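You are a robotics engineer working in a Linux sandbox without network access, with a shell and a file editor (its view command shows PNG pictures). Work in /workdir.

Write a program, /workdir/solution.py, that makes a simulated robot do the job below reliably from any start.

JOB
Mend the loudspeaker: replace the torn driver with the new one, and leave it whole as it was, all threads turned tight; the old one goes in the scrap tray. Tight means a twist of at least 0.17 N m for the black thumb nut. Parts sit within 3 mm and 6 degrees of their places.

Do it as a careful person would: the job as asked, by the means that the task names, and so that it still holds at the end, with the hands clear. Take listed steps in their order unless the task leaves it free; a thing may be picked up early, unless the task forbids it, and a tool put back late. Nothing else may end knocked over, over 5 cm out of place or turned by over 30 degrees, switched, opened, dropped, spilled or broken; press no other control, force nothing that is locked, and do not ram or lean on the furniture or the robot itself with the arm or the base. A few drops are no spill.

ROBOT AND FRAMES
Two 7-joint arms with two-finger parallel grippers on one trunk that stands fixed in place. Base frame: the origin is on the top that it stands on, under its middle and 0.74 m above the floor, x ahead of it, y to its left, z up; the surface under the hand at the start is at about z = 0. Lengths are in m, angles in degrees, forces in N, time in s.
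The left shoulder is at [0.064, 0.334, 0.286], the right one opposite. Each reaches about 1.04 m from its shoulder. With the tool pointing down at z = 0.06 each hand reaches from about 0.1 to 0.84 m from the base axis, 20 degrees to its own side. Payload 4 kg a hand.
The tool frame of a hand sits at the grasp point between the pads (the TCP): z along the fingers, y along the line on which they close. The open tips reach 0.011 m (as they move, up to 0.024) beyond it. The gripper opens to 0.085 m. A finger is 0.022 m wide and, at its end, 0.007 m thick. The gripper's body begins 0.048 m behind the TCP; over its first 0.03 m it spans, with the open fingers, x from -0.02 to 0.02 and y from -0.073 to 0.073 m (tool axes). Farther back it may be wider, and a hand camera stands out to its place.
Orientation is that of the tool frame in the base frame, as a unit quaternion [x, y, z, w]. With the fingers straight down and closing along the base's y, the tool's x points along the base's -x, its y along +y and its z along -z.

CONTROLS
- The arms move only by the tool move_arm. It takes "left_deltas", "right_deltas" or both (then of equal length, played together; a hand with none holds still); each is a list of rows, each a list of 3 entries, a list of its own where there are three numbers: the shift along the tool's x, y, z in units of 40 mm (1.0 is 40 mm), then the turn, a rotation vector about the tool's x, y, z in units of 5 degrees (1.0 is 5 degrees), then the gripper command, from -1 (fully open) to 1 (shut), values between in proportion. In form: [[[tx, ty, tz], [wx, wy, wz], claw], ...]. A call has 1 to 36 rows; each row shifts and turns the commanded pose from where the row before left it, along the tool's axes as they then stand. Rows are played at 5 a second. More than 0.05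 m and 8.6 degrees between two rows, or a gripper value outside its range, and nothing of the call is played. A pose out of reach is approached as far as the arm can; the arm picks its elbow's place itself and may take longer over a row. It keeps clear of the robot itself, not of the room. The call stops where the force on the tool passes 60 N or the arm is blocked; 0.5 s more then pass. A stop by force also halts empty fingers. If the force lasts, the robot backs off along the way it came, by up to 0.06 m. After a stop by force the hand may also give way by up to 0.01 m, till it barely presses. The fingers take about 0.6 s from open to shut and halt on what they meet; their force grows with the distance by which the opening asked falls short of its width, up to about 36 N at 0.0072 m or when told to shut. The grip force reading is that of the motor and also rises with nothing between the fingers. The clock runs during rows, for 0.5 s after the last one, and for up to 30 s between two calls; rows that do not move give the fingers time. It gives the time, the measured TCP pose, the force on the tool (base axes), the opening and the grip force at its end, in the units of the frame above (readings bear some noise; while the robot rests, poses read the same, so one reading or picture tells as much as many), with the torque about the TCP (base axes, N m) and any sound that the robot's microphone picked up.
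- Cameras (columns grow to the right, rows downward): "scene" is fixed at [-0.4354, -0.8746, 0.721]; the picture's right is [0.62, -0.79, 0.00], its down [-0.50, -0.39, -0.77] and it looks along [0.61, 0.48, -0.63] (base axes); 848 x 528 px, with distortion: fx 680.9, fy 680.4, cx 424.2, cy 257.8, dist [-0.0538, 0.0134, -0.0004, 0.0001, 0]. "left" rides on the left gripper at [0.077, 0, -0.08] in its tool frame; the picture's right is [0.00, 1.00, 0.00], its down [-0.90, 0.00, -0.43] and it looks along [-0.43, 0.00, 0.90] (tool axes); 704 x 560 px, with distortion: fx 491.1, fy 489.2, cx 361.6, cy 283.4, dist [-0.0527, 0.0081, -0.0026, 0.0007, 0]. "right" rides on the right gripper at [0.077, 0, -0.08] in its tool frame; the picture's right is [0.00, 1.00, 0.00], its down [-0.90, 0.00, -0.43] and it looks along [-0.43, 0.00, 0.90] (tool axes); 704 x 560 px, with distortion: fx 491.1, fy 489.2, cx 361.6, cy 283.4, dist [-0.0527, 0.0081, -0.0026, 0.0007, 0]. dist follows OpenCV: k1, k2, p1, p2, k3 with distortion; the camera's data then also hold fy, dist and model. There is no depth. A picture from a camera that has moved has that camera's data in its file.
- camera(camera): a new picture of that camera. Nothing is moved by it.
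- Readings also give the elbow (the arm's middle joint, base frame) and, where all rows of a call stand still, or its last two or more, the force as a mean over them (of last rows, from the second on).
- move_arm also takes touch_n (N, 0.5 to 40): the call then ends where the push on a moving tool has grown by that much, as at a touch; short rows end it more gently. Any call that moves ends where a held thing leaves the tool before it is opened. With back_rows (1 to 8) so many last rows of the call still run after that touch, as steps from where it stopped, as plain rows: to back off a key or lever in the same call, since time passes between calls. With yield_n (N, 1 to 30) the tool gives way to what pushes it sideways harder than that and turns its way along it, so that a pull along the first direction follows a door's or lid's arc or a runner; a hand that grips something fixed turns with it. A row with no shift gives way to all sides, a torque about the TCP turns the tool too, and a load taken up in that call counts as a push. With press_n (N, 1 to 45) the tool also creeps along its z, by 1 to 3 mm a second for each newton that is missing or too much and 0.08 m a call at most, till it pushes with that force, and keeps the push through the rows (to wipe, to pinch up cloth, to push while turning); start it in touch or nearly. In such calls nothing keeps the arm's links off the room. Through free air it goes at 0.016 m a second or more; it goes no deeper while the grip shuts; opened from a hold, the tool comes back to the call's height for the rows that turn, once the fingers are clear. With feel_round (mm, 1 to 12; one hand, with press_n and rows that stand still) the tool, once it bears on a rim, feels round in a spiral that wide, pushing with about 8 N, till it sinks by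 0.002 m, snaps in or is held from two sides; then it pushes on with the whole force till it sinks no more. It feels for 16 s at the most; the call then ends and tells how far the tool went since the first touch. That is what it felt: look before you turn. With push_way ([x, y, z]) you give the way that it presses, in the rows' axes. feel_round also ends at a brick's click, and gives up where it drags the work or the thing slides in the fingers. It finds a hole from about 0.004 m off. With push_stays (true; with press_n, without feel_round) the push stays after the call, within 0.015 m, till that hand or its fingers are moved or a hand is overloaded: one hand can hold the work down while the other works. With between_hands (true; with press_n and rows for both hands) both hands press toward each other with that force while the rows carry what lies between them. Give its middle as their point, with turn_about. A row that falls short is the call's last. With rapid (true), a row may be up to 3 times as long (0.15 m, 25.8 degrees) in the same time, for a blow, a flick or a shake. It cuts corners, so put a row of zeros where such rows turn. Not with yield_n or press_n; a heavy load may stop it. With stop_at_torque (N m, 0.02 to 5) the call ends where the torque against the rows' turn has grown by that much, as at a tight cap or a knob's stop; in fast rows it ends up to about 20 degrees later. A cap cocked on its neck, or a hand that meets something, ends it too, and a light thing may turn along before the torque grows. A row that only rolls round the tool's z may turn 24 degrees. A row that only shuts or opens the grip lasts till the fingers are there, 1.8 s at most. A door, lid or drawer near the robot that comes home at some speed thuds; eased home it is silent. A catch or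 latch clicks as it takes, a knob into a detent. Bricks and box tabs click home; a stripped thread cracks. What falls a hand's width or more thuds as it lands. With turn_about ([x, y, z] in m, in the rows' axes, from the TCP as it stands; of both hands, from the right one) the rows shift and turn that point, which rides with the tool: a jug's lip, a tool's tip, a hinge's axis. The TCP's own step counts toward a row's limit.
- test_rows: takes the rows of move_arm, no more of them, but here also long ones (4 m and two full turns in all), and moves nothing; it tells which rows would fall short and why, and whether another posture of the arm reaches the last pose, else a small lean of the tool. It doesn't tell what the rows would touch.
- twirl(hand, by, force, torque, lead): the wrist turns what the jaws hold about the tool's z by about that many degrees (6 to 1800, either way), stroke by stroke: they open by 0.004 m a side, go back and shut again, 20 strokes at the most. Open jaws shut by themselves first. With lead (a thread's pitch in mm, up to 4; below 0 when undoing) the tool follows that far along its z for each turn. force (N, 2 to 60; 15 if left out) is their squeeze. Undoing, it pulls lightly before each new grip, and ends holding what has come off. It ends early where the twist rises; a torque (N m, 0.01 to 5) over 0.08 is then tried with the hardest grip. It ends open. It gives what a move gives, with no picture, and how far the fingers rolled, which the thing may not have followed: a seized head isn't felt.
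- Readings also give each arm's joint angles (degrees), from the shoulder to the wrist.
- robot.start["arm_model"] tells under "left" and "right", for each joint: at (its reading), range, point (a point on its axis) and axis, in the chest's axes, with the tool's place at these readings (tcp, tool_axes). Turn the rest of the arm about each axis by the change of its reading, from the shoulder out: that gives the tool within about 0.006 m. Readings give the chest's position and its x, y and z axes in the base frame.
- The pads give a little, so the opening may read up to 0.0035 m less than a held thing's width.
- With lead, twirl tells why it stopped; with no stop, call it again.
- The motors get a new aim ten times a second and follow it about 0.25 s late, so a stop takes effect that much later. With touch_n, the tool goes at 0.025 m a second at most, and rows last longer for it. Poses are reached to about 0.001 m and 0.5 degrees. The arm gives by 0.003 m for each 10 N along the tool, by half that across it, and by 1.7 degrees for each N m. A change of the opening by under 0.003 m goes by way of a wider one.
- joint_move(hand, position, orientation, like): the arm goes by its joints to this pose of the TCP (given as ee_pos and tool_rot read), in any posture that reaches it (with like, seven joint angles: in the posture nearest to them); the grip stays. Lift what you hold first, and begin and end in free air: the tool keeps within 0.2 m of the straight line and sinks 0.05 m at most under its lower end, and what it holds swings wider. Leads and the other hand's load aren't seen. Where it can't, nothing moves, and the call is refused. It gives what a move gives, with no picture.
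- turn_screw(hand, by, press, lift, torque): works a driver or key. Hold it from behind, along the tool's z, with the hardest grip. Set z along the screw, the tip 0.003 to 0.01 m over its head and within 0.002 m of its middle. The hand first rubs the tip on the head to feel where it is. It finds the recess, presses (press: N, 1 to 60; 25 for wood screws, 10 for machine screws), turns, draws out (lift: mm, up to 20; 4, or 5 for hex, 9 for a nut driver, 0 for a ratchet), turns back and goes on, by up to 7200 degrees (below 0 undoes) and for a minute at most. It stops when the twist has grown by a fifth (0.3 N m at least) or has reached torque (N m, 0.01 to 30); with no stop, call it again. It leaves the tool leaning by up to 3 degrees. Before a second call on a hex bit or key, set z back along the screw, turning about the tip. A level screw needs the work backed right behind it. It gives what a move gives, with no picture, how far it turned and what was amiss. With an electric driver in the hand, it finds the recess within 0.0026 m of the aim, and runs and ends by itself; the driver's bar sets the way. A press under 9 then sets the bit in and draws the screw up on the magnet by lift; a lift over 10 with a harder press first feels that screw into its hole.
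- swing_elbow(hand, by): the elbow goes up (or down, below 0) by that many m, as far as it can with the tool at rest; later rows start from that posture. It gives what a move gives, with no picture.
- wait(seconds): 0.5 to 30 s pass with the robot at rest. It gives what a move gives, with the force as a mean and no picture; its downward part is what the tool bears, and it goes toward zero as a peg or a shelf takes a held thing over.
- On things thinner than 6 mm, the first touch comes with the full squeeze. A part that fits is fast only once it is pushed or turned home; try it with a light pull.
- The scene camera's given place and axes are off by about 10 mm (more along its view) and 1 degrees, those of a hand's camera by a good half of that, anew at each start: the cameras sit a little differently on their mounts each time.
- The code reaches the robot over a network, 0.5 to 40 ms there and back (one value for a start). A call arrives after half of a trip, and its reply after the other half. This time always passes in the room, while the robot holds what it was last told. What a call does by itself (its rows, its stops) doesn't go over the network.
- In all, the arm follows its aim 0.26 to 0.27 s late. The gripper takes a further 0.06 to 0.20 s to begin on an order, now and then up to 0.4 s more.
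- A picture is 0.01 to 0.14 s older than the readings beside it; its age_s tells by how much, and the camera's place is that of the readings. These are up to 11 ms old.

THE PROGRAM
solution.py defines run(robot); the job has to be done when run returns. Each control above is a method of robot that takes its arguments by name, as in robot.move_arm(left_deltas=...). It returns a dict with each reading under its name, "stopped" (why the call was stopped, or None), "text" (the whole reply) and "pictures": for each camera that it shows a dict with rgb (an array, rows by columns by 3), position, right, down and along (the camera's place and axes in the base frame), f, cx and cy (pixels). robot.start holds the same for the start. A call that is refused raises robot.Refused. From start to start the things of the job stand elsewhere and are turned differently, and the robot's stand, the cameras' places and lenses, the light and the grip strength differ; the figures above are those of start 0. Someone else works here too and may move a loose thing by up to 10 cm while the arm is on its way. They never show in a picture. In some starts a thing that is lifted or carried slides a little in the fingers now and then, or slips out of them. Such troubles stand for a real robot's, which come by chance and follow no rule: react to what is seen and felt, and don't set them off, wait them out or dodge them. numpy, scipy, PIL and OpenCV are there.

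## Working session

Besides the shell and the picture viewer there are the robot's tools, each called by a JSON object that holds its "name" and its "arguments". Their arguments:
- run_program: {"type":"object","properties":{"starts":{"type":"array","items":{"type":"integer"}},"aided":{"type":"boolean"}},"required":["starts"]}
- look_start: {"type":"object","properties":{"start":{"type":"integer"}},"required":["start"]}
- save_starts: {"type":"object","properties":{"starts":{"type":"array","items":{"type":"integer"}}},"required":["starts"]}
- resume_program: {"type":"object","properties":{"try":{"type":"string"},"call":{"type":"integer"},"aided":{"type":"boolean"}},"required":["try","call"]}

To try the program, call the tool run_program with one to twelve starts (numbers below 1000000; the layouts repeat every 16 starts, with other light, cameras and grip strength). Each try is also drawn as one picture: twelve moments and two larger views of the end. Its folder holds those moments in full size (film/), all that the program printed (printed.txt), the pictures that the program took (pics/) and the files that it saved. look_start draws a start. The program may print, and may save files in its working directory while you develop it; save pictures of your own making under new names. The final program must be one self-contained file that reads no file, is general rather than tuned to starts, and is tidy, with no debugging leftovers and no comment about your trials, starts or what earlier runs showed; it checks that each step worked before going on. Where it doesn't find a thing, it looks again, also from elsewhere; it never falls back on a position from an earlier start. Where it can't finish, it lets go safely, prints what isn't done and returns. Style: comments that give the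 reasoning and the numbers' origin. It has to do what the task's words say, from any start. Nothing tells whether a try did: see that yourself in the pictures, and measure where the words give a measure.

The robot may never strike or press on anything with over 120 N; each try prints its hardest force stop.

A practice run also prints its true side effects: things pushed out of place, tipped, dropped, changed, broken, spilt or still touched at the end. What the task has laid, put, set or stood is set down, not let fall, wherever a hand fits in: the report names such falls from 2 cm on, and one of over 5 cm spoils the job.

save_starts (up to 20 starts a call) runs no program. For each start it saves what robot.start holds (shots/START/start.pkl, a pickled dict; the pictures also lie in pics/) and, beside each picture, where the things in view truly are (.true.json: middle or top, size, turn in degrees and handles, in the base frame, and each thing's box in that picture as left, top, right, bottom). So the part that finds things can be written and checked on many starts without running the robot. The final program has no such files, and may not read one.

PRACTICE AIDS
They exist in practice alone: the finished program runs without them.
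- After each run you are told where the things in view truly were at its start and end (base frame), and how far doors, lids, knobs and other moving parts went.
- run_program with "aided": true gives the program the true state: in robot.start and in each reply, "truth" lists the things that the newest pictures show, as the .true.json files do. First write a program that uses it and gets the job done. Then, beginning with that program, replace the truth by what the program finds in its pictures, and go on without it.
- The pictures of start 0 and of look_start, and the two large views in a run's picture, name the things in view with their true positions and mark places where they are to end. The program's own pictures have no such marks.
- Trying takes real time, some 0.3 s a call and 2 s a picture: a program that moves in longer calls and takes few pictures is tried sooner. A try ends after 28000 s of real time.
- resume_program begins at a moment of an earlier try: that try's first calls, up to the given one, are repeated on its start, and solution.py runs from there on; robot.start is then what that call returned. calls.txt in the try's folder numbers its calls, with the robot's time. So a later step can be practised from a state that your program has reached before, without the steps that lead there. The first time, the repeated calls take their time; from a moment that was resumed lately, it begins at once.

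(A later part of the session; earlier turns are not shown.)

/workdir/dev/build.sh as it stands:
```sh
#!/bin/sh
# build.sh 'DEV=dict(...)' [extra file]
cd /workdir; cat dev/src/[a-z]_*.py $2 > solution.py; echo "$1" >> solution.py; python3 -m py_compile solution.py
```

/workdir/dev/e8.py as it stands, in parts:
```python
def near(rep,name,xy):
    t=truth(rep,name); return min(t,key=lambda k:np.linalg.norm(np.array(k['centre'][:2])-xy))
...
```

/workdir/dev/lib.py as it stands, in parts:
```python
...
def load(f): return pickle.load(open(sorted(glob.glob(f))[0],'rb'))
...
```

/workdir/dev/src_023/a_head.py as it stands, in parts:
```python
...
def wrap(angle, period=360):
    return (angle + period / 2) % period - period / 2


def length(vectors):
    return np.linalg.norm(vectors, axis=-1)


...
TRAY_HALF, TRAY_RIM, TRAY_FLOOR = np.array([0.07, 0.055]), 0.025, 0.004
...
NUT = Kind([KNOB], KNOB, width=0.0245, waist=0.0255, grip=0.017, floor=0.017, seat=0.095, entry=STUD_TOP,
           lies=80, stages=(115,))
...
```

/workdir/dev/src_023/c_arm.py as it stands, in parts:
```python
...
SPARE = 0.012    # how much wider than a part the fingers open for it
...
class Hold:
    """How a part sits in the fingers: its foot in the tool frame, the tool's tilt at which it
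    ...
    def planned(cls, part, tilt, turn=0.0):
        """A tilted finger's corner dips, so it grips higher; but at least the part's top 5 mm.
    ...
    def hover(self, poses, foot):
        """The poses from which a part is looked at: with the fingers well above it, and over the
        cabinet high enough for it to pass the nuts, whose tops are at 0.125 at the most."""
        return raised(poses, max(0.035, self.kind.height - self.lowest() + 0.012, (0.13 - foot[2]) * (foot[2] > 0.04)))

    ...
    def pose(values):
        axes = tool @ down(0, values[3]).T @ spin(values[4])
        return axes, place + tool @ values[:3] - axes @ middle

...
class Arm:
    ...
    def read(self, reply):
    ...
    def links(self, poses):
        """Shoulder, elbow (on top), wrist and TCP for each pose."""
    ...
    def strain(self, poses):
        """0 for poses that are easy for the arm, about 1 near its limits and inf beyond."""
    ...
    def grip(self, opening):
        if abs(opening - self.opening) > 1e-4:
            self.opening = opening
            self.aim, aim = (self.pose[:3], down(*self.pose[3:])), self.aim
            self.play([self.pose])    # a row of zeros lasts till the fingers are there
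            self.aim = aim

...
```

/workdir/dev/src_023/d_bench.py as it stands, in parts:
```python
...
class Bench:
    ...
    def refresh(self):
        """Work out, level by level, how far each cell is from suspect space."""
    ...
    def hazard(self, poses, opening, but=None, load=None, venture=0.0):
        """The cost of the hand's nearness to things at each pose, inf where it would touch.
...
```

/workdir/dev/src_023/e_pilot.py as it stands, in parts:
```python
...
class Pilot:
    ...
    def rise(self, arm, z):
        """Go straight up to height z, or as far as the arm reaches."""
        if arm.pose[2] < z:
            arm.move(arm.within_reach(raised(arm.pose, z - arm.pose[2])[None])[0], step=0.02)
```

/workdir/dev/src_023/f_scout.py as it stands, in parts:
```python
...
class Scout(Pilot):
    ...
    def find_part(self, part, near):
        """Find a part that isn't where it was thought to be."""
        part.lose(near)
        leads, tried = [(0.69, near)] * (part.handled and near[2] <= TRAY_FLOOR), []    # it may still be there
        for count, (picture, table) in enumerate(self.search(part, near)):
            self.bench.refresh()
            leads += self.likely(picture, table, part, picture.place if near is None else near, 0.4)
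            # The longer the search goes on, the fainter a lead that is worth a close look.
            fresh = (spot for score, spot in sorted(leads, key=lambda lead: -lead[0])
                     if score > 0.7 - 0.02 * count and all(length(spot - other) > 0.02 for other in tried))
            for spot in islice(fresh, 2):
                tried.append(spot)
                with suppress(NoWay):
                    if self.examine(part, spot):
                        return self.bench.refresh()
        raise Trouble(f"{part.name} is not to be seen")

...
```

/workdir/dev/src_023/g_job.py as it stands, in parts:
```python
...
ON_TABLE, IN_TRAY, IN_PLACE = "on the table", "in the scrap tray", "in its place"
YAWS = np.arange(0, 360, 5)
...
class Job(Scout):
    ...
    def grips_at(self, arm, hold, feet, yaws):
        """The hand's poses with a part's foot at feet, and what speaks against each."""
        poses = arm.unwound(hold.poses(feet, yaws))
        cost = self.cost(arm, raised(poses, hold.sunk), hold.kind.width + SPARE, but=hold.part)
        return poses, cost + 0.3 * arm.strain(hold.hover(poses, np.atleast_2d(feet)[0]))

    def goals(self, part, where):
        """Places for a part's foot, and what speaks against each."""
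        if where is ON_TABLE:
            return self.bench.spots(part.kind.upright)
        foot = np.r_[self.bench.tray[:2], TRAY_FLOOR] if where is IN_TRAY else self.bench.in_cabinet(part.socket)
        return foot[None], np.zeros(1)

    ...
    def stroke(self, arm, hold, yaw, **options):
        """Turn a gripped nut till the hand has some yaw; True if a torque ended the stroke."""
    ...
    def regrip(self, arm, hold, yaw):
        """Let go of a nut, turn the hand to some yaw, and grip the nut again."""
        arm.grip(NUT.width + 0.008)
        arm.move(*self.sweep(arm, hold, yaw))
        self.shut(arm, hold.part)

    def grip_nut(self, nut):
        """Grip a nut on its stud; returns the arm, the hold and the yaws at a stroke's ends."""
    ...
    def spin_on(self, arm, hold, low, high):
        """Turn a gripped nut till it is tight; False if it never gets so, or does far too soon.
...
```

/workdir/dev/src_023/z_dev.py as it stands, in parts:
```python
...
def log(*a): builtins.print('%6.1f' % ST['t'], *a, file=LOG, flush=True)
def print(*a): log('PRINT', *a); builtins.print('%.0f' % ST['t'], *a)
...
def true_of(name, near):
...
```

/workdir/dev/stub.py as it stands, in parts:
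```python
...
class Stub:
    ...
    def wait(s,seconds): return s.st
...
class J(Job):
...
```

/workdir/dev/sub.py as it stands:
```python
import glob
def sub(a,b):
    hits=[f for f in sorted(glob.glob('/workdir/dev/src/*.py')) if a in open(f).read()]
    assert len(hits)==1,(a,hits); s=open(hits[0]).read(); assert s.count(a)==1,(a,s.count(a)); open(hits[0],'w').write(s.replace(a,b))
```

```bash
cd /workdir && grep -h RECHECK runs/023_*/log.txt | cut -c1-200; cat dev/stub.py
```

```text
1871.5 RECHECK nut 1 -0.1:0.119:22.0 1.9:0.061:22.0 4.0:0.120:21.0 5.8:0.174:20.0 8.0:0.155:19.0 9.9:0.121:19.0
1940.1 RECHECK nut 2 -0.0:-0.040:67.0 1.8:-0.004:67.0 4.0:0.021:67.0 5.7:-0.058:67.0 7.6:-0.040:68.0 9.7:0.066:68.0
1964.6 RECHECK nut 1 0.0:-0.064:55.0 1.8:-0.062:56.0 4.0:-0.083:56.0 5.9:-0.020:57.0 7.7:0.098:57.0 9.6:0.119:56.0
2035.3 RECHECK nut 2 -0.2:-0.001:73.0 2.1:0.201:73.0 3.8:0.131:72.0 5.9:0.200:71.0 7.9:0.198:69.0 9.9:0.120:69.0
1918.2 RECHECK nut 1 -0.0:-0.026:-4.0 2.2:0.002:-4.0 4.4:0.012:-4.0 6.0:-0.052:-4.0 8.2:-0.008:-3.0 10.3:0.059:-3.0
1987.3 RECHECK nut 2 0.0:-0.011:18.0 2.1:0.191:17.0 4.0:0.007:17.0 6.0:0.023:16.0 8.1:0.026:16.0 10.2:0.019:16.0
1943.5 RECHECK nut 1 -0.2:0.087:170.0 1.7:0.181:170.0 3.6:0.196:169.0 5.9:0.119:168.0 7.7:0.138:168.0 9.9:0.075:168.0
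2013.3 RECHECK nut 2 0.0:0.104:-10.0 2.0:0.150:-11.0 4.1:0.220:-12.0 6.1:0.170:-13.0 7.9:0.045:-14.0 10.1:0.113:-14.0
1864.5 RECHECK nut 1 0.0:-0.103:13.0 1.7:-0.065:14.0 3.8:-0.045:14.0 5.5:-0.010:14.0 7.6:0.085:14.0 9.4:0.109:14.0
1941.1 RECHECK nut 2 0.0:0.061:-59.0 2.0:0.147:-59.0 3.7:0.124:-60.0 5.9:0.160:-61.0 7.8:0.148:-62.0 9.9:0.136:-63.0
1911.4 RECHECK nut 1 0.0:0.016:58.0 1.8:0.079:57.0 3.7:0.082:57.0 5.9:0.081:57.0 7.9:-0.013:57.0 9.9:-0.024:57.0
1990.1 RECHECK nut 2 -0.2:0.110:-82.0 2.1:0.116:-82.0 4.0:0.089:-82.0 6.0:0.075:-83.0 8.2:0.091:-83.0 10.3:0.014:-83.0
1814.2 RECHECK nut 1 0.0:-0.029:-125.0 2.0:0.080:-125.0 4.0:0.146:-125.0 6.1:0.061:-125.0 7.9:0.113:-126.0 10.0:0.149:-127.0
1891.6 RECHECK nut 2 -0.0:0.031:162.0 1.9:0.135:162.0 3.7:0.086:162.0 5.6:0.114:161.0 7.9:0.106:161.0 9.8:0.126:161.0
1928.9 RECHECK nut 1 0.1:0.004:41.0 1.8:0.123:40.0 3.8:0.110:40.0 5.9:0.165:39.0 7.6:0.169:37.0 9.8:0.169:35.0
1998.0 RECHECK nut 2 0.2:-0.082:64.0 1.7:-0.003:65.0 4.0:0.039:65.0 5.7:0.119:65.0 7.7:0.058:64.0 9.6:0.111:64.0
# planner test with a perfect stub robot, things from the truth
exec(open('/workdir/dev/lib.py').read())
import sys
class Stub:
    class Refused(Exception): pass
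    def __init__(s,i):
        s.start=load(f'/workdir/shots/{i}/start.pkl'); s.st=dict(s.start); s.t=0; s.job=None
    def test_rows(s,**k): 
        assert len(list(k.values())[0])<=36
        return {'text':'every row is in reach'}
    def wait(s,seconds): return s.st
    def swing_elbow(s,hand,by): s.st[hand+'_joint angles'][2]=0; return s.st
    def move_arm(s,touch_n=None,stop_at_torque=None,**k):
        (key,rows),=k.items(); side=key[:-7]; p=np.array(s.st[side+'_ee_pos']); R=Rotation.from_quat(s.st[side+'_tool_rot']); s.st['stopped']=None
        arm=[a for a in s.job.arms if a.side==side][0]; assert 1<=len(rows)<=36; s.t+=0.5+0.2*len(rows)
        for sh,tu,c in rows:
            assert length(np.array(sh))*0.04<=0.05 and length(np.array(tu))*5<=8.6,(sh,tu)
            p=p+R.apply(np.array(sh)*0.04); R=R*Rotation.from_rotvec(np.array(tu)*5,degrees=True)
        if touch_n and arm.hold and rows[-1][0][2]>0: p[2]+=0.006; s.st['stopped']='asked line'
        s.st[side+'_wrist_torque']=[0,0,max(0,(25-s.part.undone)*0.006) if hasattr(s,'part') else 0]
        y=bearing(R.as_matrix()[:,1])+90
        s.st[side+"_ee_pos"]=p; s.st[side+"_elbow"]=arm.links(np.r_[p,y,0][None])[0,1]; s.st[side+'_tool_rot']=R.as_quat(); s.st[side+'_gripper_width']=(1-c)/2*0.085 if c<1 else s.part.kind.width
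        q=list(s.st[side+'_joint angles']); q[6]=arm.hand*wrap(y-bearing(p[:2]-arm.column)); s.st[side+'_joint angles']=q
        return s.st
def f(p): return '(%.3f %.3f %.3f y%.0f t%.0f)'%tuple(p)
class J(Job):
    def look(s,arm): return None
    def see_cabinet(s,p): return True
    def see_tray(s,p): return True
    def see_part(s,p,q): return True
    def see_hold(s,a,p): pass
    def calibrate(s,arm): arm.mount+=1e-6
    def aim(s,arm,where,foot,yaw): return foot,yaw
    def shut(s,arm,part): s.robot.part=part; super().shut(arm,part)
    def plan_pick(s,part,where,ch):
        t=time.time(); r=super().plan_pick(part,where,ch); arm,h,take,put,foot,_=r
        if arm.mount.any(): print('   pick',part.name,where,arm.side,f(take),f(put),'%.1f %.1f'%(s.grips_at(arm,h,part.foot,take[3])[1][0],s.grips_at(arm,h,foot,put[3])[1][0]),'%.1fs'%(time.time()-t))
        return r
    def plan_turning(s,nut,ch):
        arm,h,y,_=r=super().plan_turning(nut,ch)
        if arm.mount.any() and nut.mounted: print('   turn',nut.name,arm.side,'tilt',h.tilt,'%.0f..%.0f'%(y[0],y[-1]),'%.1f'%s.grips_at(arm,h,nut.foot,y)[1].max())
        return r
    def let_go(s,arm,foot,m):
        if not m and arm.hold.part.kind is NUT: print('        parked',foot[:2])
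        super().let_go(arm,foot,m)
    def drive(s,arm,way,onward=()):
        if V>1 or (V and sys._getframe(1).f_code.co_name=='step_aside'): print('        ',sys._getframe(1).f_code.co_name,arm.side,f(way[-1]),'top %.2f'%max(w[2] for w in way))
        super().drive(arm,way,onward)
    def route(s,arm,a,b,o=()):
        try: return super().route(arm,a,b,o)
        except Replan: raise
    def survey(s):
        b=s.bench; T=s.T; c=T['loudspeaker cabinet']
        b.set_cabinet(np.r_[np.array(c['centre'][:2])+spin(c['yaw'])[:2,:2]@[0,0.0067],c['yaw']])
        t=T.get('scrap tray',dict(centre=[0.13,0.17],yaw=40)); b.tray=np.r_[t['centre'][:2],t['yaw']]; b.new.foot=np.r_[T['new driver']['centre'][:2],0]
        l=T.get('loudspeaker leaflet',dict(centre=[-0.2,-0.15],yaw=90)); lp=np.r_[l['centre'][:2],l['yaw']]
        n=heading(s.normal); d=CELLS[...,:2]@n; back=lp[:2]@n+0.12
        ok=(d<back)&(d>back-0.6)&(length(CELLS[...,:2]-b.cabinet[:2])<0.45)&(from_edges(CELLS,lp,np.array([0.21,0.1]))>0)&~b.footprints(0.01)
        b.empty[:]=ok
        fs=[f for f in sorted(glob.glob('/workdir/runs/*/state_01.pkl')) if int(f.split('_start')[1].split('/')[0])%16==s.layout%16]
        if fs:
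            d=pickle.load(open(fs[-1],'rb')); b.empty=np.unpackbits(d['empty'])[:b.empty.size].reshape(b.empty.shape)>0; b.tray=d['bench']['tray']
        b.covered=~b.empty[0]; b.steepest[:]=0.5
        if fs and 'covered' in d['bench']: b.covered=d['bench']['covered']; b.steepest=d['bench']['steepest']
        b.refresh()
        s.busy=min(s.arms,key=lambda a:length(a.column-b.cabinet[:2])); s.busy.mount+=1e-6
V=int(sys.argv[1])
_r=Arm.refuse
def refuse(s,p,why):
    print("      refuse",s.side,why,f(p[0])); _r(s,p,why)
Arm.refuse=refuse
for i in map(int,sys.argv[2:]):
    r=Stub(i); j=J(r); r.job=j; j.T=truths(i); j.layout=i; j.normal={0:0,5:180,11:180}.get(i,45); print('layout',i); t=time.time(); j.mend(); print('  sim %.0f cpu %.0f'%(r.t,time.time()-t))
```

```bash
cd /workdir && cat dev/lg.sh; W=190 sh dev/lg.sh 023_219 1150 1560 | tail -70
```

```text
#!/bin/sh
# lg.sh RUN_START t0 t1 [exclude]
awk -v a=$2 -v b=$3 '$1+0>=a && $1+0<=b' /workdir/runs/$(echo $1 | sed 's/_/_start/')/log.txt | grep -v -e "${4:-XXXX}" | sed 's/  */ /g' | cut -c1-${W:-150}
1368.3 creep True to 48.9 at (131.0 164.8 55.3 y-24.8 t-11.3) f [-0.9 -0.6 1.1]
1371.5 see_part the torn driver True [1.00] [127.4 166.6 4. ] | err [-1.6 -0.4 0. ] yaw 59.0 tilt 0
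1371.5 STEP 7 put the new driver in its place calls 710 cpu 32
1371.5 plan_pick the new driver in its place right (170.7 41.0 50.1 y5.0 t-12.0) (86.6 -175.2 109.1 y55.0 t-12.0) lean 0->0
1379.9 drive right (183.7 -41.1 397.1 y66.8 t0.0) top 0.40 q [ -85. -1. -146.] elb 0.02
1387.3 untwist [ 52. 1. -14. 89. -0. 90. 0.]
1392.3 drive right (170.7 41.0 85.1 y5.0 t-12.0) top 0.40 q [58. 34. -9.] elb 0.03
1392.3 see_part the new driver True [0.99] [166.4 41.1 0. ] | err [-1.6 0.1 0. ] yaw 89.0 tilt 0
1398.5 creep False to 50.1 at (169.9 42.0 50.2 y4.8 t-12.1) f [-0.2 0. -0.6]
1402.2 see_hold the new driver True [1.00] sunk 0.0 foot-plan [ 0.6 -0. 1.2] dtilt 0.4 w 0.0496 | err [-1.9 -0.8 -0.3] yaw 89.0 tilt 0
1402.2 noway: the new driver cannot be set down in its place in this grip
1417.9 swing right [ 71. -20. 171. 139. 6. 33. -5.]
1417.9 drive right (39.4 -523.3 86.5 y-100.0 t-11.6) top 0.33 q [ 71. -20. 171.] elb 0.01
1417.9 see_hold the new driver True [1.00] sunk 0.0 foot-plan [ 0.8 -0.1 1.5] dtilt 0.2 w 0.0491 | err [-1.1 0.8 0.5] yaw -20.0 tilt 0
1422.0 creep True to 45.7 at (39.5 -522.9 52.1 y-100.3 t-10.9) f [ 0.4 -0.4 -0.3]
1425.0 see_part the new driver True [1.00] [ 39.8 -519.7 0. ] | err [-1.2 0.3 0. ] yaw -20.0 tilt 0
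1425.0 plan_pick the new driver in its place right (39.5 -523.8 50.1 y-95.0 t-12.0) (86.6 -175.2 109.1 y55.0 t-12.0) lean 0->0
1427.7 drive right (39.5 -523.8 85.1 y-95.0 t-12.0) top 0.09 q [ 55. -23. 149.] elb 0.07
1427.7 see_part the new driver True [1.00] [ 39.7 -519.4 0. ] | err [-1.3 0.6 0. ] yaw -20.0 tilt 0
1433.8 creep False to 50.1 at (39.2 -522.7 50.7 y-95.0 t-11.9) f [0.2 0.4 0.3]
1437.6 see_hold the new driver True [0.96] sunk 0.0 foot-plan [ 0.4 -0.1 0.5] dtilt 0.8 w 0.0484 | err [-0.8 1. 0.2] yaw -20.0 tilt 0
1437.6 noway: the new driver cannot be set down in its place in this grip
1440.0 drive right (39.4 -523.1 85.7 y-100.0 t-11.2) top 0.09 q [ 54. -22. 150.] elb 0.06
1440.0 see_hold the new driver True [1.00] sunk 0.0 foot-plan [ 0.8 -0.1 0.6] dtilt -0.0 w 0.0484 | err [-0.8 0.2 0.6] yaw -25.0 tilt 1
1444.2 creep True to 44.7 at (39.4 -522.9 50.8 y-100.1 t-11.1) f [-0.4 0.3 1.2]
1447.2 see_part the new driver True [1.00] [ 39.5 -520.2 0. ] | err [-0.5 -0.2 0. ] yaw -25.0 tilt 0
1447.2 plan_pick the new driver in its place right (39.2 -524.4 50.1 y-95.0 t-12.0) (86.6 -175.2 109.1 y55.0 t-12.0) lean 0->0
1449.8 drive right (39.2 -524.4 85.1 y-95.0 t-12.0) top 0.09 q [ 54. -23. 148.] elb 0.07
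1449.8 see_part the new driver True [1.00] [ 39.4 -520.2 0. ] | err [-0.6 -0.2 0. ] yaw -25.0 tilt 0
1456.0 creep False to 50.1 at (39.5 -524.6 50.2 y-94.9 t-11.9) f [-0.3 0.9 -0.3]
1459.8 see_hold the new driver True [0.96] sunk 0.0 foot-plan [-0.1 -0.1 0.2] dtilt 0.7 w 0.0493 | err [-1. 0.9 0.3] yaw -25.0 tilt 0
1459.8 noway: the new driver cannot be set down in its place in this grip
1462.2 drive right (39.3 -523.6 85.3 y-100.0 t-11.3) top 0.09 q [ 53. -22. 148.] elb 0.06
1462.2 see_hold the new driver True [1.00] sunk 0.0 foot-plan [ 0.3 -0.1 0.3] dtilt -0.0 w 0.0493 | err [-0.4 0.5 0.4] yaw -31.0 tilt 1
1466.4 creep True to 44.4 at (38.9 -524.2 50.4 y-100.1 t-11.2) f [-0.1 -0.1 0.3]
1469.4 see_part the new driver True [1.00] [ 39.7 -520.8 0. ] | err [-0.3 0.2 0. ] yaw -30.0 tilt 0
1469.4 plan_pick the new driver in its place right (39.3 -524.9 50.1 y-95.0 t-12.0) (86.6 -175.2 109.1 y55.0 t-12.0) lean 0->0
1472.0 drive right (39.3 -524.9 85.1 y-95.0 t-12.0) top 0.09 q [ 52. -24. 146.] elb 0.07
1472.0 see_part the new driver True [1.00] [ 39.7 -520.7 0. ] | err [-0.3 0.3 0. ] yaw -30.0 tilt 0
1478.2 creep False to 50.1 at (39.5 -524.1 50.0 y-94.9 t-12.1) f [ 1.5 0. -0.7]
1481.9 see_hold the new driver True [0.97] sunk 0.2 foot-plan [ 0.4 -0.1 -0.4] dtilt 0.6 w 0.0497 | err [-0.2 0.3 0.5] yaw -30.0 tilt 0
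1481.9 noway: the new driver cannot be set down in its place in this grip
1484.4 drive right (39.4 -523.1 84.8 y-100.0 t-11.4) top 0.09 q [ 52. -23. 147.] elb 0.07
1484.4 see_hold the new driver True [0.97] sunk 0.2 foot-plan [ 0.8 -0.1 -0.3] dtilt -0.0 w 0.0497 | err [-0.6 0.3 0.6] yaw -36.0 tilt 1
1488.6 creep True to 43.7 at (40.0 -523.2 49.9 y-100.1 t-11.6) f [0.2 0.3 0.1]
1491.7 see_part the new driver True [1.00] [ 40.5 -520. 0. ] | err [-0.5 -0. 0. ] yaw -35.0 tilt 0
1491.7 noway: no grip brings the new driver in its place
1491.7 PRINT Trying to put the new driver in its place: no grip brings the new driver in its place
1494.1 STEP 7 put the new driver in its place calls 785 cpu 38
1494.1 plan_pick the new driver in its place right (40.1 -524.2 50.1 y-95.0 t-12.0) (86.6 -175.2 109.1 y55.0 t-12.0) lean 0->0
1498.9 drive right (-184.6 -527.4 397.1 y-141.1 t0.0) top 0.40 q [ 5. 2. 152.] elb 0.02
1506.0 untwist [-126. -1. 16. 91. 0. 90. 0.]
1513.3 drive right (40.1 -524.2 85.1 y-95.0 t-12.0) top 0.40 q [-100. 20. -6.] elb 0.02
1513.3 see_part the new driver True [1.00] [ 40.4 -520.2 0. ] | err [-0.6 -0.2 0. ] yaw -35.0 tilt 0
1519.4 creep False to 50.1 at (39.5 -523.4 50.1 y-95.1 t-12.0) f [-0.3 0.6 -0.1]
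1523.1 see_hold the new driver True [0.97] sunk 0.0 foot-plan [-0. -0.1 -0.2] dtilt 0.7 w 0.0502 | err [-0.7 0.4 0.4] yaw -35.0 tilt 0
1523.1 noway: the new driver cannot be set down in its place in this grip
1525.6 drive right (39.3 -523.5 85.0 y-100.0 t-11.3) top 0.09 q [-101. 20. -4.] elb 0.02
1525.6 see_hold the new driver True [1.00] sunk 0.0 foot-plan [ 0.4 -0.1 -0.1] dtilt -0.1 w 0.0502 | err [-0.3 0.9 -0. ] yaw -40.0 tilt 1
1529.8 creep True to 44.0 at (39.0 -523.6 50.4 y-99.8 t-11.4) f [-0.3 -0.4 -0.2]
1532.8 see_part the new driver True [1.00] [ 39.9 -519.9 0. ] | err [-1.1 0.1 0. ] yaw -40.0 tilt 0
1532.8 plan_pick the new driver in its place right (39.6 -524.1 50.1 y-95.0 t-12.0) (86.6 -175.2 109.1 y55.0 t-12.0) lean 0->0
1535.4 drive right (39.6 -524.1 85.1 y-95.0 t-12.0) top 0.09 q [-101. 20. -6.] elb 0.02
1535.4 see_part the new driver True [1.00] [ 40. -520.3 0. ] | err [-1. -0.3 0. ] yaw -40.0 tilt 0
1541.6 creep False to 50.1 at (39.1 -524.0 50.2 y-95.1 t-11.9) f [0.6 0.5 0.3]
1545.8 STOP stopped in row 7 (right hand): the held thing left the tool; the commanded pose is now the measured one [0.04, -0.5241, 0.085] [-0.2, 1.8, -0.3] 0.0
1545.8 PRINT Trying to put the new driver in its place: it left the fingers
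1549.6 STEP 7 put the new driver in its place calls 816 cpu 39
1549.6 Traceback (most recent call last):
1549.6 END calls 816 pics 71 cpu 39
```

```bash
cd /workdir && for s in 208 209 211 212 214 215 216 223 221; do echo -n "$s: "; awk '/STEP 10/{f=1} /RECHECK/{f=0} f && (/ twist /||/spin_on/){ if ($2=="twist") printf "%s ", $3; else printf "[%s %s] ", $3,$4}' runs/023_start$s/log.txt; echo; done; cat dev/lib.py; cat dev/rig.py
```

```text
208: 0.105 0.167 0.190 0.185 0.185 0.150 0.128 0.168 0.150 0.138 0.223 [True -103] 0.118 0.118 0.147 0.223 [True -97] 0.080 0.103 0.128 0.223 [True -58] 
209: 0.180 0.198 0.237 [True -81] 0.122 0.223 [True -42] 0.115 0.175 0.203 0.235 [True -49] 
211: 0.145 0.080 0.208 0.178 0.180 0.083 0.198 [True -90] 0.120 0.135 0.223 [True -39] 0.165 0.192 0.158 0.085 0.207 0.148 [True -79] 
212: 0.173 0.217 0.238 [True -47] 0.123 0.168 0.230 [True -48] 0.113 0.208 0.228 [True -49] 
214: 0.098 0.108 0.260 [True -49] 0.078 0.155 0.227 [True -41] 0.167 0.108 0.210 0.183 0.168 0.117 0.217 [True -82] 
215: 0.168 0.228 [True -36] 0.083 0.177 0.218 0.273 [True -41] 0.080 0.163 0.183 0.167 0.145 0.190 0.075 0.240 [True -101] 
216: 0.225 [True -49] 0.083 0.200 0.155 0.232 [True -39] 0.085 0.200 0.185 0.138 0.185 0.208 0.280 [True -63] 
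223: 0.135 0.175 0.243 [True -43] 0.097 0.128 0.247 [True -48] 0.110 0.157 0.138 0.198 0.188 0.212 0.150 0.098 0.198 [True -120] 
221: 0.160 0.240 [True -36] 
import glob,pickle,json,os,time
exec(''.join(open(f).read() for f in sorted(glob.glob('/workdir/dev/src/[a-y]_*.py'))))
np.set_printoptions(precision=2, suppress=True, linewidth=200)
def load(f): return pickle.load(open(sorted(glob.glob(f))[0],'rb'))
def gamma(p): return (255*(p.data['rgb'][:,:,::-1]/255.)**0.75).astype('u1')
def tile(ims,cols,sc,out='/tmp/m.png'):
    ims=[cv2.resize(i,None,fx=sc,fy=sc,interpolation=cv2.INTER_AREA) for i in ims]; h=max(i.shape[0] for i in ims); w=max(i.shape[1] for i in ims)
    M=np.zeros((-(-len(ims)//cols)*h,cols*w,3),'u1')
    for k,i in enumerate(ims): M[k//cols*h:k//cols*h+i.shape[0],k%cols*w:k%cols*w+i.shape[1]]=i
    cv2.imwrite(out,M)
def draw(im,p,outlines,axes,foot,col=(0,255,0)):
    for o in outlines:
        for u in p.pixel(rim_points(p,o,axes,foot)[0]@axes.T+foot): cv2.circle(im,tuple(np.clip(np.rint(u),-9,9999).astype(int).tolist()),1,col,-1)
    return im
def truths(i):
    d={}
    for j in [k for k in map(int,os.listdir('/workdir/shots')) if k%16==i%16]:
      for f in ('scene','left','right'):
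        for x in json.load(open(f'/workdir/shots/{j}/pics/000_{f}.true.json'))['things']:
            if 'centre' in x: d[x['name']]=x
    return d
def cam(f,mount=None):
    d=load(f); rgb=d['pic']['rgb']
    if rgb.ndim<3: rgb=cv2.imdecode(rgb,cv2.IMREAD_UNCHANGED)
    p=Picture({**d['pic'],'rgb':rgb}, d['mount'] if mount is None else mount)
    if 'hidden' in d: p.hidden=np.unpackbits(d['hidden'])[:p.hidden.size].reshape(p.hidden.shape).copy()
    return p,d
def label(im,t): cv2.putText(im,t,(6,24),0,0.8,(0,255,255),2); return im
# rig.py kinds layouts : chains of righting plans from random places
import sys; kinds=sys.argv[1].split(','); layouts=list(map(int,sys.argv[2:])); sys.argv=['x','0']
exec(open('/workdir/dev/stub.py').read())
K=dict(n80=(NUT,80),n180=(NUT,180),d73=(DRIVER,73),d180=(DRIVER,180),g180=(GRILLE,180),r180=(RING,180),r90=(RING,90))
for i in layouts:
  rng=np.random.default_rng(i)
  for name in kinds:
    kind,lean=K[name]
    r=Stub(i); j=J(r); r.job=j; j.T=truths(i); j.layout=i; j.normal={0:0,5:180,11:180}.get(i,45); j.survey(); b=j.bench
    feet,c=b.spots(kind); pos=feet[rng.integers(min(12,len(feet)))]+np.r_[rng.normal(0,0.02,2),0]
    p={NUT:b.nuts[0],DRIVER:b.new,GRILLE:b.grille,RING:b.ring}[kind]; p.lose(None); p.kind=kind.leaning(lean); p.foot=pos; p.yaw=rng.uniform(0,360); b.refresh(); o=[]; t=time.time()
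    for _ in range(4):
        try: arm,h,take,put,foot,end=j.plan_righting(p,ON_TABLE)
        except NoWay as e: o.append('none'); break
        a=h.swung(end); c1=j.grips_at(arm,h,p.foot,take[3])[1][0]; c2=j.grips_at(arm,a,foot,put[3])[1][0]
        o.append(f'{arm.side[0]} t{take[4]:.0f} c{c1:.0f} -> t{put[4]:.0f} c{c2:.0f} lean {end.lean}')
        p.shifts=p.shifts+1 if end is p.kind else 0
        p.foot=foot; p.yaw=put[3]+a.turn; p.kind=end if end.lean>=kind.lies else kind
        if end.lean==115: p.kind=kind.leaning(kind.lies)
        b.refresh()
        if not p.kind.lean: break
    print(i,name,pos[:2],' | '.join(o),'%.0fs'%(time.time()-t),flush=True)
```

```bash
cd /workdir && W=170 sh dev/lg.sh 023_221 1325 1360 | tail -12; echo; W=170 sh dev/lg.sh 023_210 1060 1090 | tail -8; echo; W=170 sh dev/lg.sh 023_213 925 1105 | tail -42
```

```text
1333.9 twist 0.160
1340.3 twist 0.240
1340.3 spin_on True -36
1342.8 STEP 11 screw on nut 2 calls 589 cpu 34
1342.8 plan_turning nut 2 left tilt 0.0 -130..62 at 38
1342.8 plan_pick nut 2 in its place left (139.4 -161.7 40.2 y-170.0 t0.0) (240.3 -296.0 135.2 y35.0 t0.0) lean 0->0
1347.7 drive right (259.3 -567.5 420.0 y-50.0 t0.0) top 0.42 q [-27. -1. 22.] elb 0.01
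1353.3 drive left (139.4 -161.7 75.2 y-170.0 t0.0) top 0.20 q [ 62. 45. -30.] elb 0.10
1353.3 see_part nut 2 False [0.00] [ 139.4 -161.7 0. ] | err [ 36.4 -80.7 0. ] yaw 59.0 tilt 0
1353.3 Traceback (most recent call last):
1353.3 END calls 596 pics 70 cpu 34

1073.0 drive right (172.7 -462.5 85.3 y20.0 t-24.0) top 0.20 q [-43. 27. -29.] elb 0.08
1073.0 see_part the new driver True [1.00] [ 164.7 -465.3 0. ] | err [ 0.7 -0.3 0. ] yaw -129.0 tilt 0
1079.4 creep False to 50.3 at (172.7 -462.8 49.2 y20.0 t-24.1) f [ 0. -0.1 0.2]
1083.9 STOP stopped in row 7 (right hand): the held thing left the tool; the commanded pose is now the measured one [0.1719, -0.4615, 0.0852] [-0.6, -0.7, -0.3] 0.0
1083.9 PRINT Trying to put the new driver in its place: it left the fingers
1087.3 STEP 7 put the new driver in its place calls 471 cpu 28
1087.3 Traceback (most recent call last):
1087.3 END calls 471 pics 54 cpu 28

 981.9 plan_pick the new driver in its place right (16.7 111.8 49.3 y55.0 t-6.0) (155.8 155.8 108.3 y45.0 t-6.0) lean 0->0
 981.9 test: right hand would fall short: row 4, 5, 6, 7, 8, 9, 10, 11, 12, 13, 14, 15, 16, 17, 18, 19, 20, 21, 22, 23, 24, 25, 26, 27 (row 4: the arm would meet the othe
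 981.9 replan: the robot would fall short
 981.9 plan_pick the new driver in its place right (14.4 114.1 50.1 y105.0 t-12.0) (157.3 157.2 109.1 y45.0 t-12.0) lean 0->0
 996.4 drive right (205.9 -51.6 397.1 y62.3 t0.0) top 0.40 q [ 51. 0. -11.] elb 0.00
 999.6 drive left (389.1 520.0 330.0 y30.0 t0.0) top 0.42 q [110. -12. 136.] elb 0.04
1007.6 drive right (14.4 114.1 85.1 y105.0 t-12.0) top 0.40 q [ 84. 44. -21.] elb 0.07
1007.6 see_part the new driver True [0.99] [ 16.3 109.7 0. ] | err [ 0.3 -0.3 0. ] yaw -139.0 tilt 0
1013.7 creep False to 50.1 at (15.5 112.7 50.2 y105.0 t-12.2) f [-0.9 0.3 0.9]
1017.1 see_hold the new driver True [1.00] sunk 0.0 foot-plan [ 1.1 0.1 -0.3] dtilt 0.3 w 0.0496 | err [ 0.9 -0.8 0.2] yaw -139.0 tilt 0
1029.6 drive right (157.0 153.6 180.0 y-15.0 t-11.7) top 0.26 q [72. 32. 2.] elb 0.00
1029.6 see_hold the new driver True [1.00] sunk 0.0 foot-plan [ 1.4 0. -0.2] dtilt 0.1 w 0.0496 | err [ 1. -0.8 0.7] yaw 97.0 tilt 0
1029.6 see_cabinet True [1.00] [154.3 154.6] 76.79 | err [-0.2 0.1 0. ] yaw -0.2 tilt 0
1031.5 see_hold the new driver True [1.00] sunk 0.0 foot-plan [ 1.5 0. -0.2] dtilt 0.0 w 0.0496 | err [ 0.2 -0.9 -0. ] yaw 97.0 tilt 0
1031.5 see_cabinet True [1.00] [154.5 154.5] 76.94 | err [ 0. -0. 0.] yaw -0.1 tilt 0
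1039.4 creep True to 103.2 at (156.6 154.1 109.2 y-15.4 t-11.6) f [ 0.7 -0.1 0.4]
1043.1 see_cabinet True [1.00] [154.4 154.5] 76.84 | err [-0.1 -0. 0. ] yaw -0.2 tilt 0
1043.1 see_part the new driver True [1.00] [153.8 154.7 59. ] | err [ 0.8 -0.3 0. ] yaw 97.0 tilt 0
1043.1 STEP 8 put the spacer ring in its place calls 468 cpu 31
1043.1 plan_pick the spacer ring in its place right (220.5 278.1 25.6 y95.0 t6.0) (154.9 152.5 117.6 y105.0 t6.0) lean 0->0
1054.6 drive right (220.5 278.1 60.6 y95.0 t6.0) top 0.20 q [ 65. 54. -19.] elb 0.06
1054.6 see_part the spacer ring True [0.99] [220.5 280.4 0. ] | err [ 0.5 -0.6 0. ] yaw 54.0 tilt 0
1060.6 creep False to 25.6 at (220.2 278.5 25.8 y95.1 t5.9) f [ 0.1 -0.1 0.6]
1064.3 see_hold the spacer ring True [1.00] sunk 0.5 foot-plan [-0. 0.1 -0.5] dtilt 0.5 w 0.0488 | err [ 1.2 -0.2 0.3] yaw 53.0 tilt 0
1069.8 drive right (154.9 152.3 155.1 y105.0 t6.5) top 0.16 q [ 60. 33. -25.] elb 0.07
1069.8 see_hold the spacer ring True [0.99] sunk 0.5 foot-plan [ 0. 0.1 -0.5] dtilt -0.0 w 0.0485 | err [0.9 0.1 0.2] yaw 60.0 tilt 1
1069.8 see_cabinet True [1.00] [154.8 154.3] 76.86 | err [ 0.3 -0.3 0. ] yaw -0.1 tilt 0
1071.4 see_hold the spacer ring True [0.99] sunk 0.9 foot-plan [ 0.4 0.1 -0.8] dtilt -0.7 w 0.0485 | err [0.8 0.3 1.3] yaw 60.0 tilt 1
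1071.4 see_cabinet True [0.97] [154.9 154.3] 76.85 | err [ 0.4 -0.2 0. ] yaw -0.2 tilt 0
1075.1 creep True to 110.8 at (154.9 152.0 117.3 y105.1 t5.7) f [0. 0.1 0.3]
1078.3 see_cabinet True [0.98] [154.7 154.4] 76.83 | err [ 0.3 -0.1 0. ] yaw -0.2 tilt 0
1078.3 see_part the spacer ring True [1.00] [154.4 153.6 92. ] | err [ 0.4 -0.4 0. ] yaw 60.0 tilt 0
1078.3 STEP 9 put the grille in its place calls 490 cpu 33
1078.3 plan_pick the grille in its place right (122.8 -154.0 27.1 y65.0 t-18.0) (158.7 158.4 112.1 y45.6 t-18.0) lean 0->0
1085.4 drive right (122.8 -154.0 62.1 y65.0 t-18.0) top 0.20 q [ 56. 29. -16.] elb 0.05
1086.3 see_part the grille True [0.34] [ 120. -159.3 0. ] | err [-0.1 -0.3 0. ] yaw 0.3 tilt 0
1093.7 creep False to 27.1 at (122.7 -153.9 28.0 y64.9 t-18.4) f [0.7 0.8 0.4]
1097.5 STOP stopped in row 7 (right hand): the held thing left the tool; the commanded pose is now the measured one [0.1221, -0.154, 0.0623] [-0.2, 0.6, -0.3] 0.0
1097.5 PRINT Trying to put the grille in its place: it left the fingers
1100.9 STEP 9 put the grille in its place calls 502 cpu 34
1100.9 Traceback (most recent call last):
1100.9 END calls 502 pics 61 cpu 34
```

```bash
cd /workdir && python3 - <<'E'
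exec(open('/workdir/dev/sub.py').read())
sub("leads, tried = [(0.69, near)] * (part.handled and near[2] <= TRAY_FLOOR), []    # it may still be there",
    "leads, tried = [(0.69, near)] if part.handled and near[2] <= TRAY_FLOOR else [], []    # it may still be there")
E
cat > dev/p6.py <<'E'
def rel(job, arm, nut):
    job.robot.camera(camera=arm.side); t = true_of('nut', nut.foot); c = true_of('cabinet', nut.foot)
    return wrap(t[1] - c[1]) if t and c else np.nan
def probe(job):
    for k, nut in enumerate(job.bench.nuts):
        arm, hold, low, high = job.grip_nut(nut)
        out = ['start %.0f' % rel(job, arm, nut)]
        job.regrip(arm, hold, low); job.stroke(arm, hold, min(high, low + 150))
        out.append('loose %.0f' % rel(job, arm, nut))
        if k < 2:
            tw = arm.twist
            def twist():
                r = tw(); out.append('%.0f:%.3f' % (rel(job, arm, nut), r)); return r
            arm.twist = twist
            job.spin_on(arm, hold, low, high); del arm.twist
        else:
            job.stroke(arm, hold, max(low, arm.pose[3] - nut.undone + 35))
            job.regrip(arm, hold, high)
            for _ in range(22):
                job.stroke(arm, hold, arm.pose[3] - 4); rs = []
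                a = rel(job, arm, nut)
                for _ in range(16): arm.read(job.robot.wait(seconds=0.5)); rs.append(arm.torque)
                out.append('%.0f/%.0f:%.2f/%.2f' % (a, rel(job, arm, nut), np.mean(rs[:5]), np.mean(rs[-8:])))
        arm.grip(NUT.width + SPARE); job.rise(arm, arm.pose[2] + 0.035)
        log('TIGHT', nut.name, ' '.join(out), 'END %.0f' % rel(job, arm, nut))
E
sh dev/build.sh 'DEV=dict(steps=[0], probe=1, limit=1500)' dev/p6.py; cat > /tmp/d219.py <<'E'
import sys; sys.argv=['x','0']
exec(open('/workdir/dev/stub.py').read())
r=Stub(11); j=J(r); r.job=j
d=load('/workdir/runs/023_start219/state_07.pkl'); b=j.bench; b.__dict__.update(d['bench']); b.empty=np.unpackbits(d['empty'])[:b.empty.size].reshape(b.empty.shape)>0
for p,v in zip(b.parts,d['parts']): p.mounted,p.foot,p.yaw,p.undone=v
b.refresh(); arm=j.arms[1]; foot=j.goals(b.new,IN_PLACE)[0][0]
for a in j.arms:
  for tilt in (0,-6,-10,-11.3,-12,-13,-18,-24,6,12,18,24):
    h=Hold.planned(b.new,tilt); poses,c=j.grips_at(a,h,foot,YAWS)
    hv=h.hover(poses,foot); k=c.argmin(); sp=lambda P:length(a.links(P)[:,2]-a.links(P)[:,0])
    print(a.side,tilt,'n',np.isfinite(c).sum(),'best %.1f'%c.min(),YAWS[k],'span %.4f %.4f'%(sp(poses)[k],sp(hv)[k]),'strain ok',np.isfinite(a.strain(poses)).sum(),'hover ok',np.isfinite(a.strain(hv)).sum(),'haz ok',np.isfinite(b.hazard(poses,0.062,but=b.new)).sum())
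E
python3 /tmp/d219.py
```

```text
left 0 n 11 best 3.3 50 span 0.5260 0.5481 strain ok 64 hover ok 64 haz ok 12
left -6 n 8 best 2.8 55 span 0.4997 0.5227 strain ok 62 hover ok 62 haz ok 10
left -10 n 5 best 2.7 55 span 0.4825 0.5060 strain ok 60 hover ok 60 haz ok 8
left -11.3 n 5 best 2.8 55 span 0.4770 0.5005 strain ok 60 hover ok 60 haz ok 8
left -12 n 5 best 2.8 55 span 0.4740 0.4976 strain ok 60 hover ok 60 haz ok 8
left -13 n 6 best 2.8 55 span 0.4698 0.4934 strain ok 60 hover ok 60 haz ok 10
left -18 n 4 best 3.0 0 span 0.5372 0.5571 strain ok 58 hover ok 58 haz ok 8
left -24 n 4 best 3.1 0 span 0.5432 0.5614 strain ok 55 hover ok 55 haz ok 8
left 6 n 13 best 3.5 175 span 0.5312 0.5529 strain ok 62 hover ok 62 haz ok 15
left 12 n 11 best 2.8 300 span 0.4668 0.4907 strain ok 60 hover ok 60 haz ok 12
left 18 n 9 best 2.9 295 span 0.4332 0.4577 strain ok 57 hover ok 57 haz ok 9
left 24 n 8 best 3.1 180 span 0.5432 0.5614 strain ok 52 hover ok 54 haz ok 8
right 0 n 0 best inf 0 span 0.2021 0.2542 strain ok 0 hover ok 65 haz ok 12
right -6 n 0 best inf 0 span 0.2081 0.2586 strain ok 0 hover ok 42 haz ok 10
right -10 n 0 best inf 0 span 0.2142 0.2628 strain ok 0 hover ok 41 haz ok 8
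right -11.3 n 0 best inf 0 span 0.2164 0.2643 strain ok 7 hover ok 41 haz ok 8
right -12 n 1 best 3.3 55 span 0.2509 0.2931 strain ok 11 hover ok 41 haz ok 8
right -13 n 4 best 3.3 55 span 0.2550 0.2964 strain ok 15 hover ok 41 haz ok 10
right -18 n 4 best 5.4 105 span 0.2763 0.3133 strain ok 25 hover ok 41 haz ok 8
right -24 n 4 best 6.8 105 span 0.3004 0.3323 strain ok 31 hover ok 42 haz ok 8
right 6 n 0 best inf 0 span 0.2000 0.2521 strain ok 0 hover ok 32 haz ok 15
right 12 n 0 best inf 0 span 0.2019 0.2524 strain ok 0 hover ok 28 haz ok 12
right 18 n 1 best 3.9 300 span 0.2685 0.3064 strain ok 10 hover ok 26 haz ok 9
right 24 n 0 best inf 0 span 0.2151 0.2577 strain ok 13 hover ok 24 haz ok 8
```

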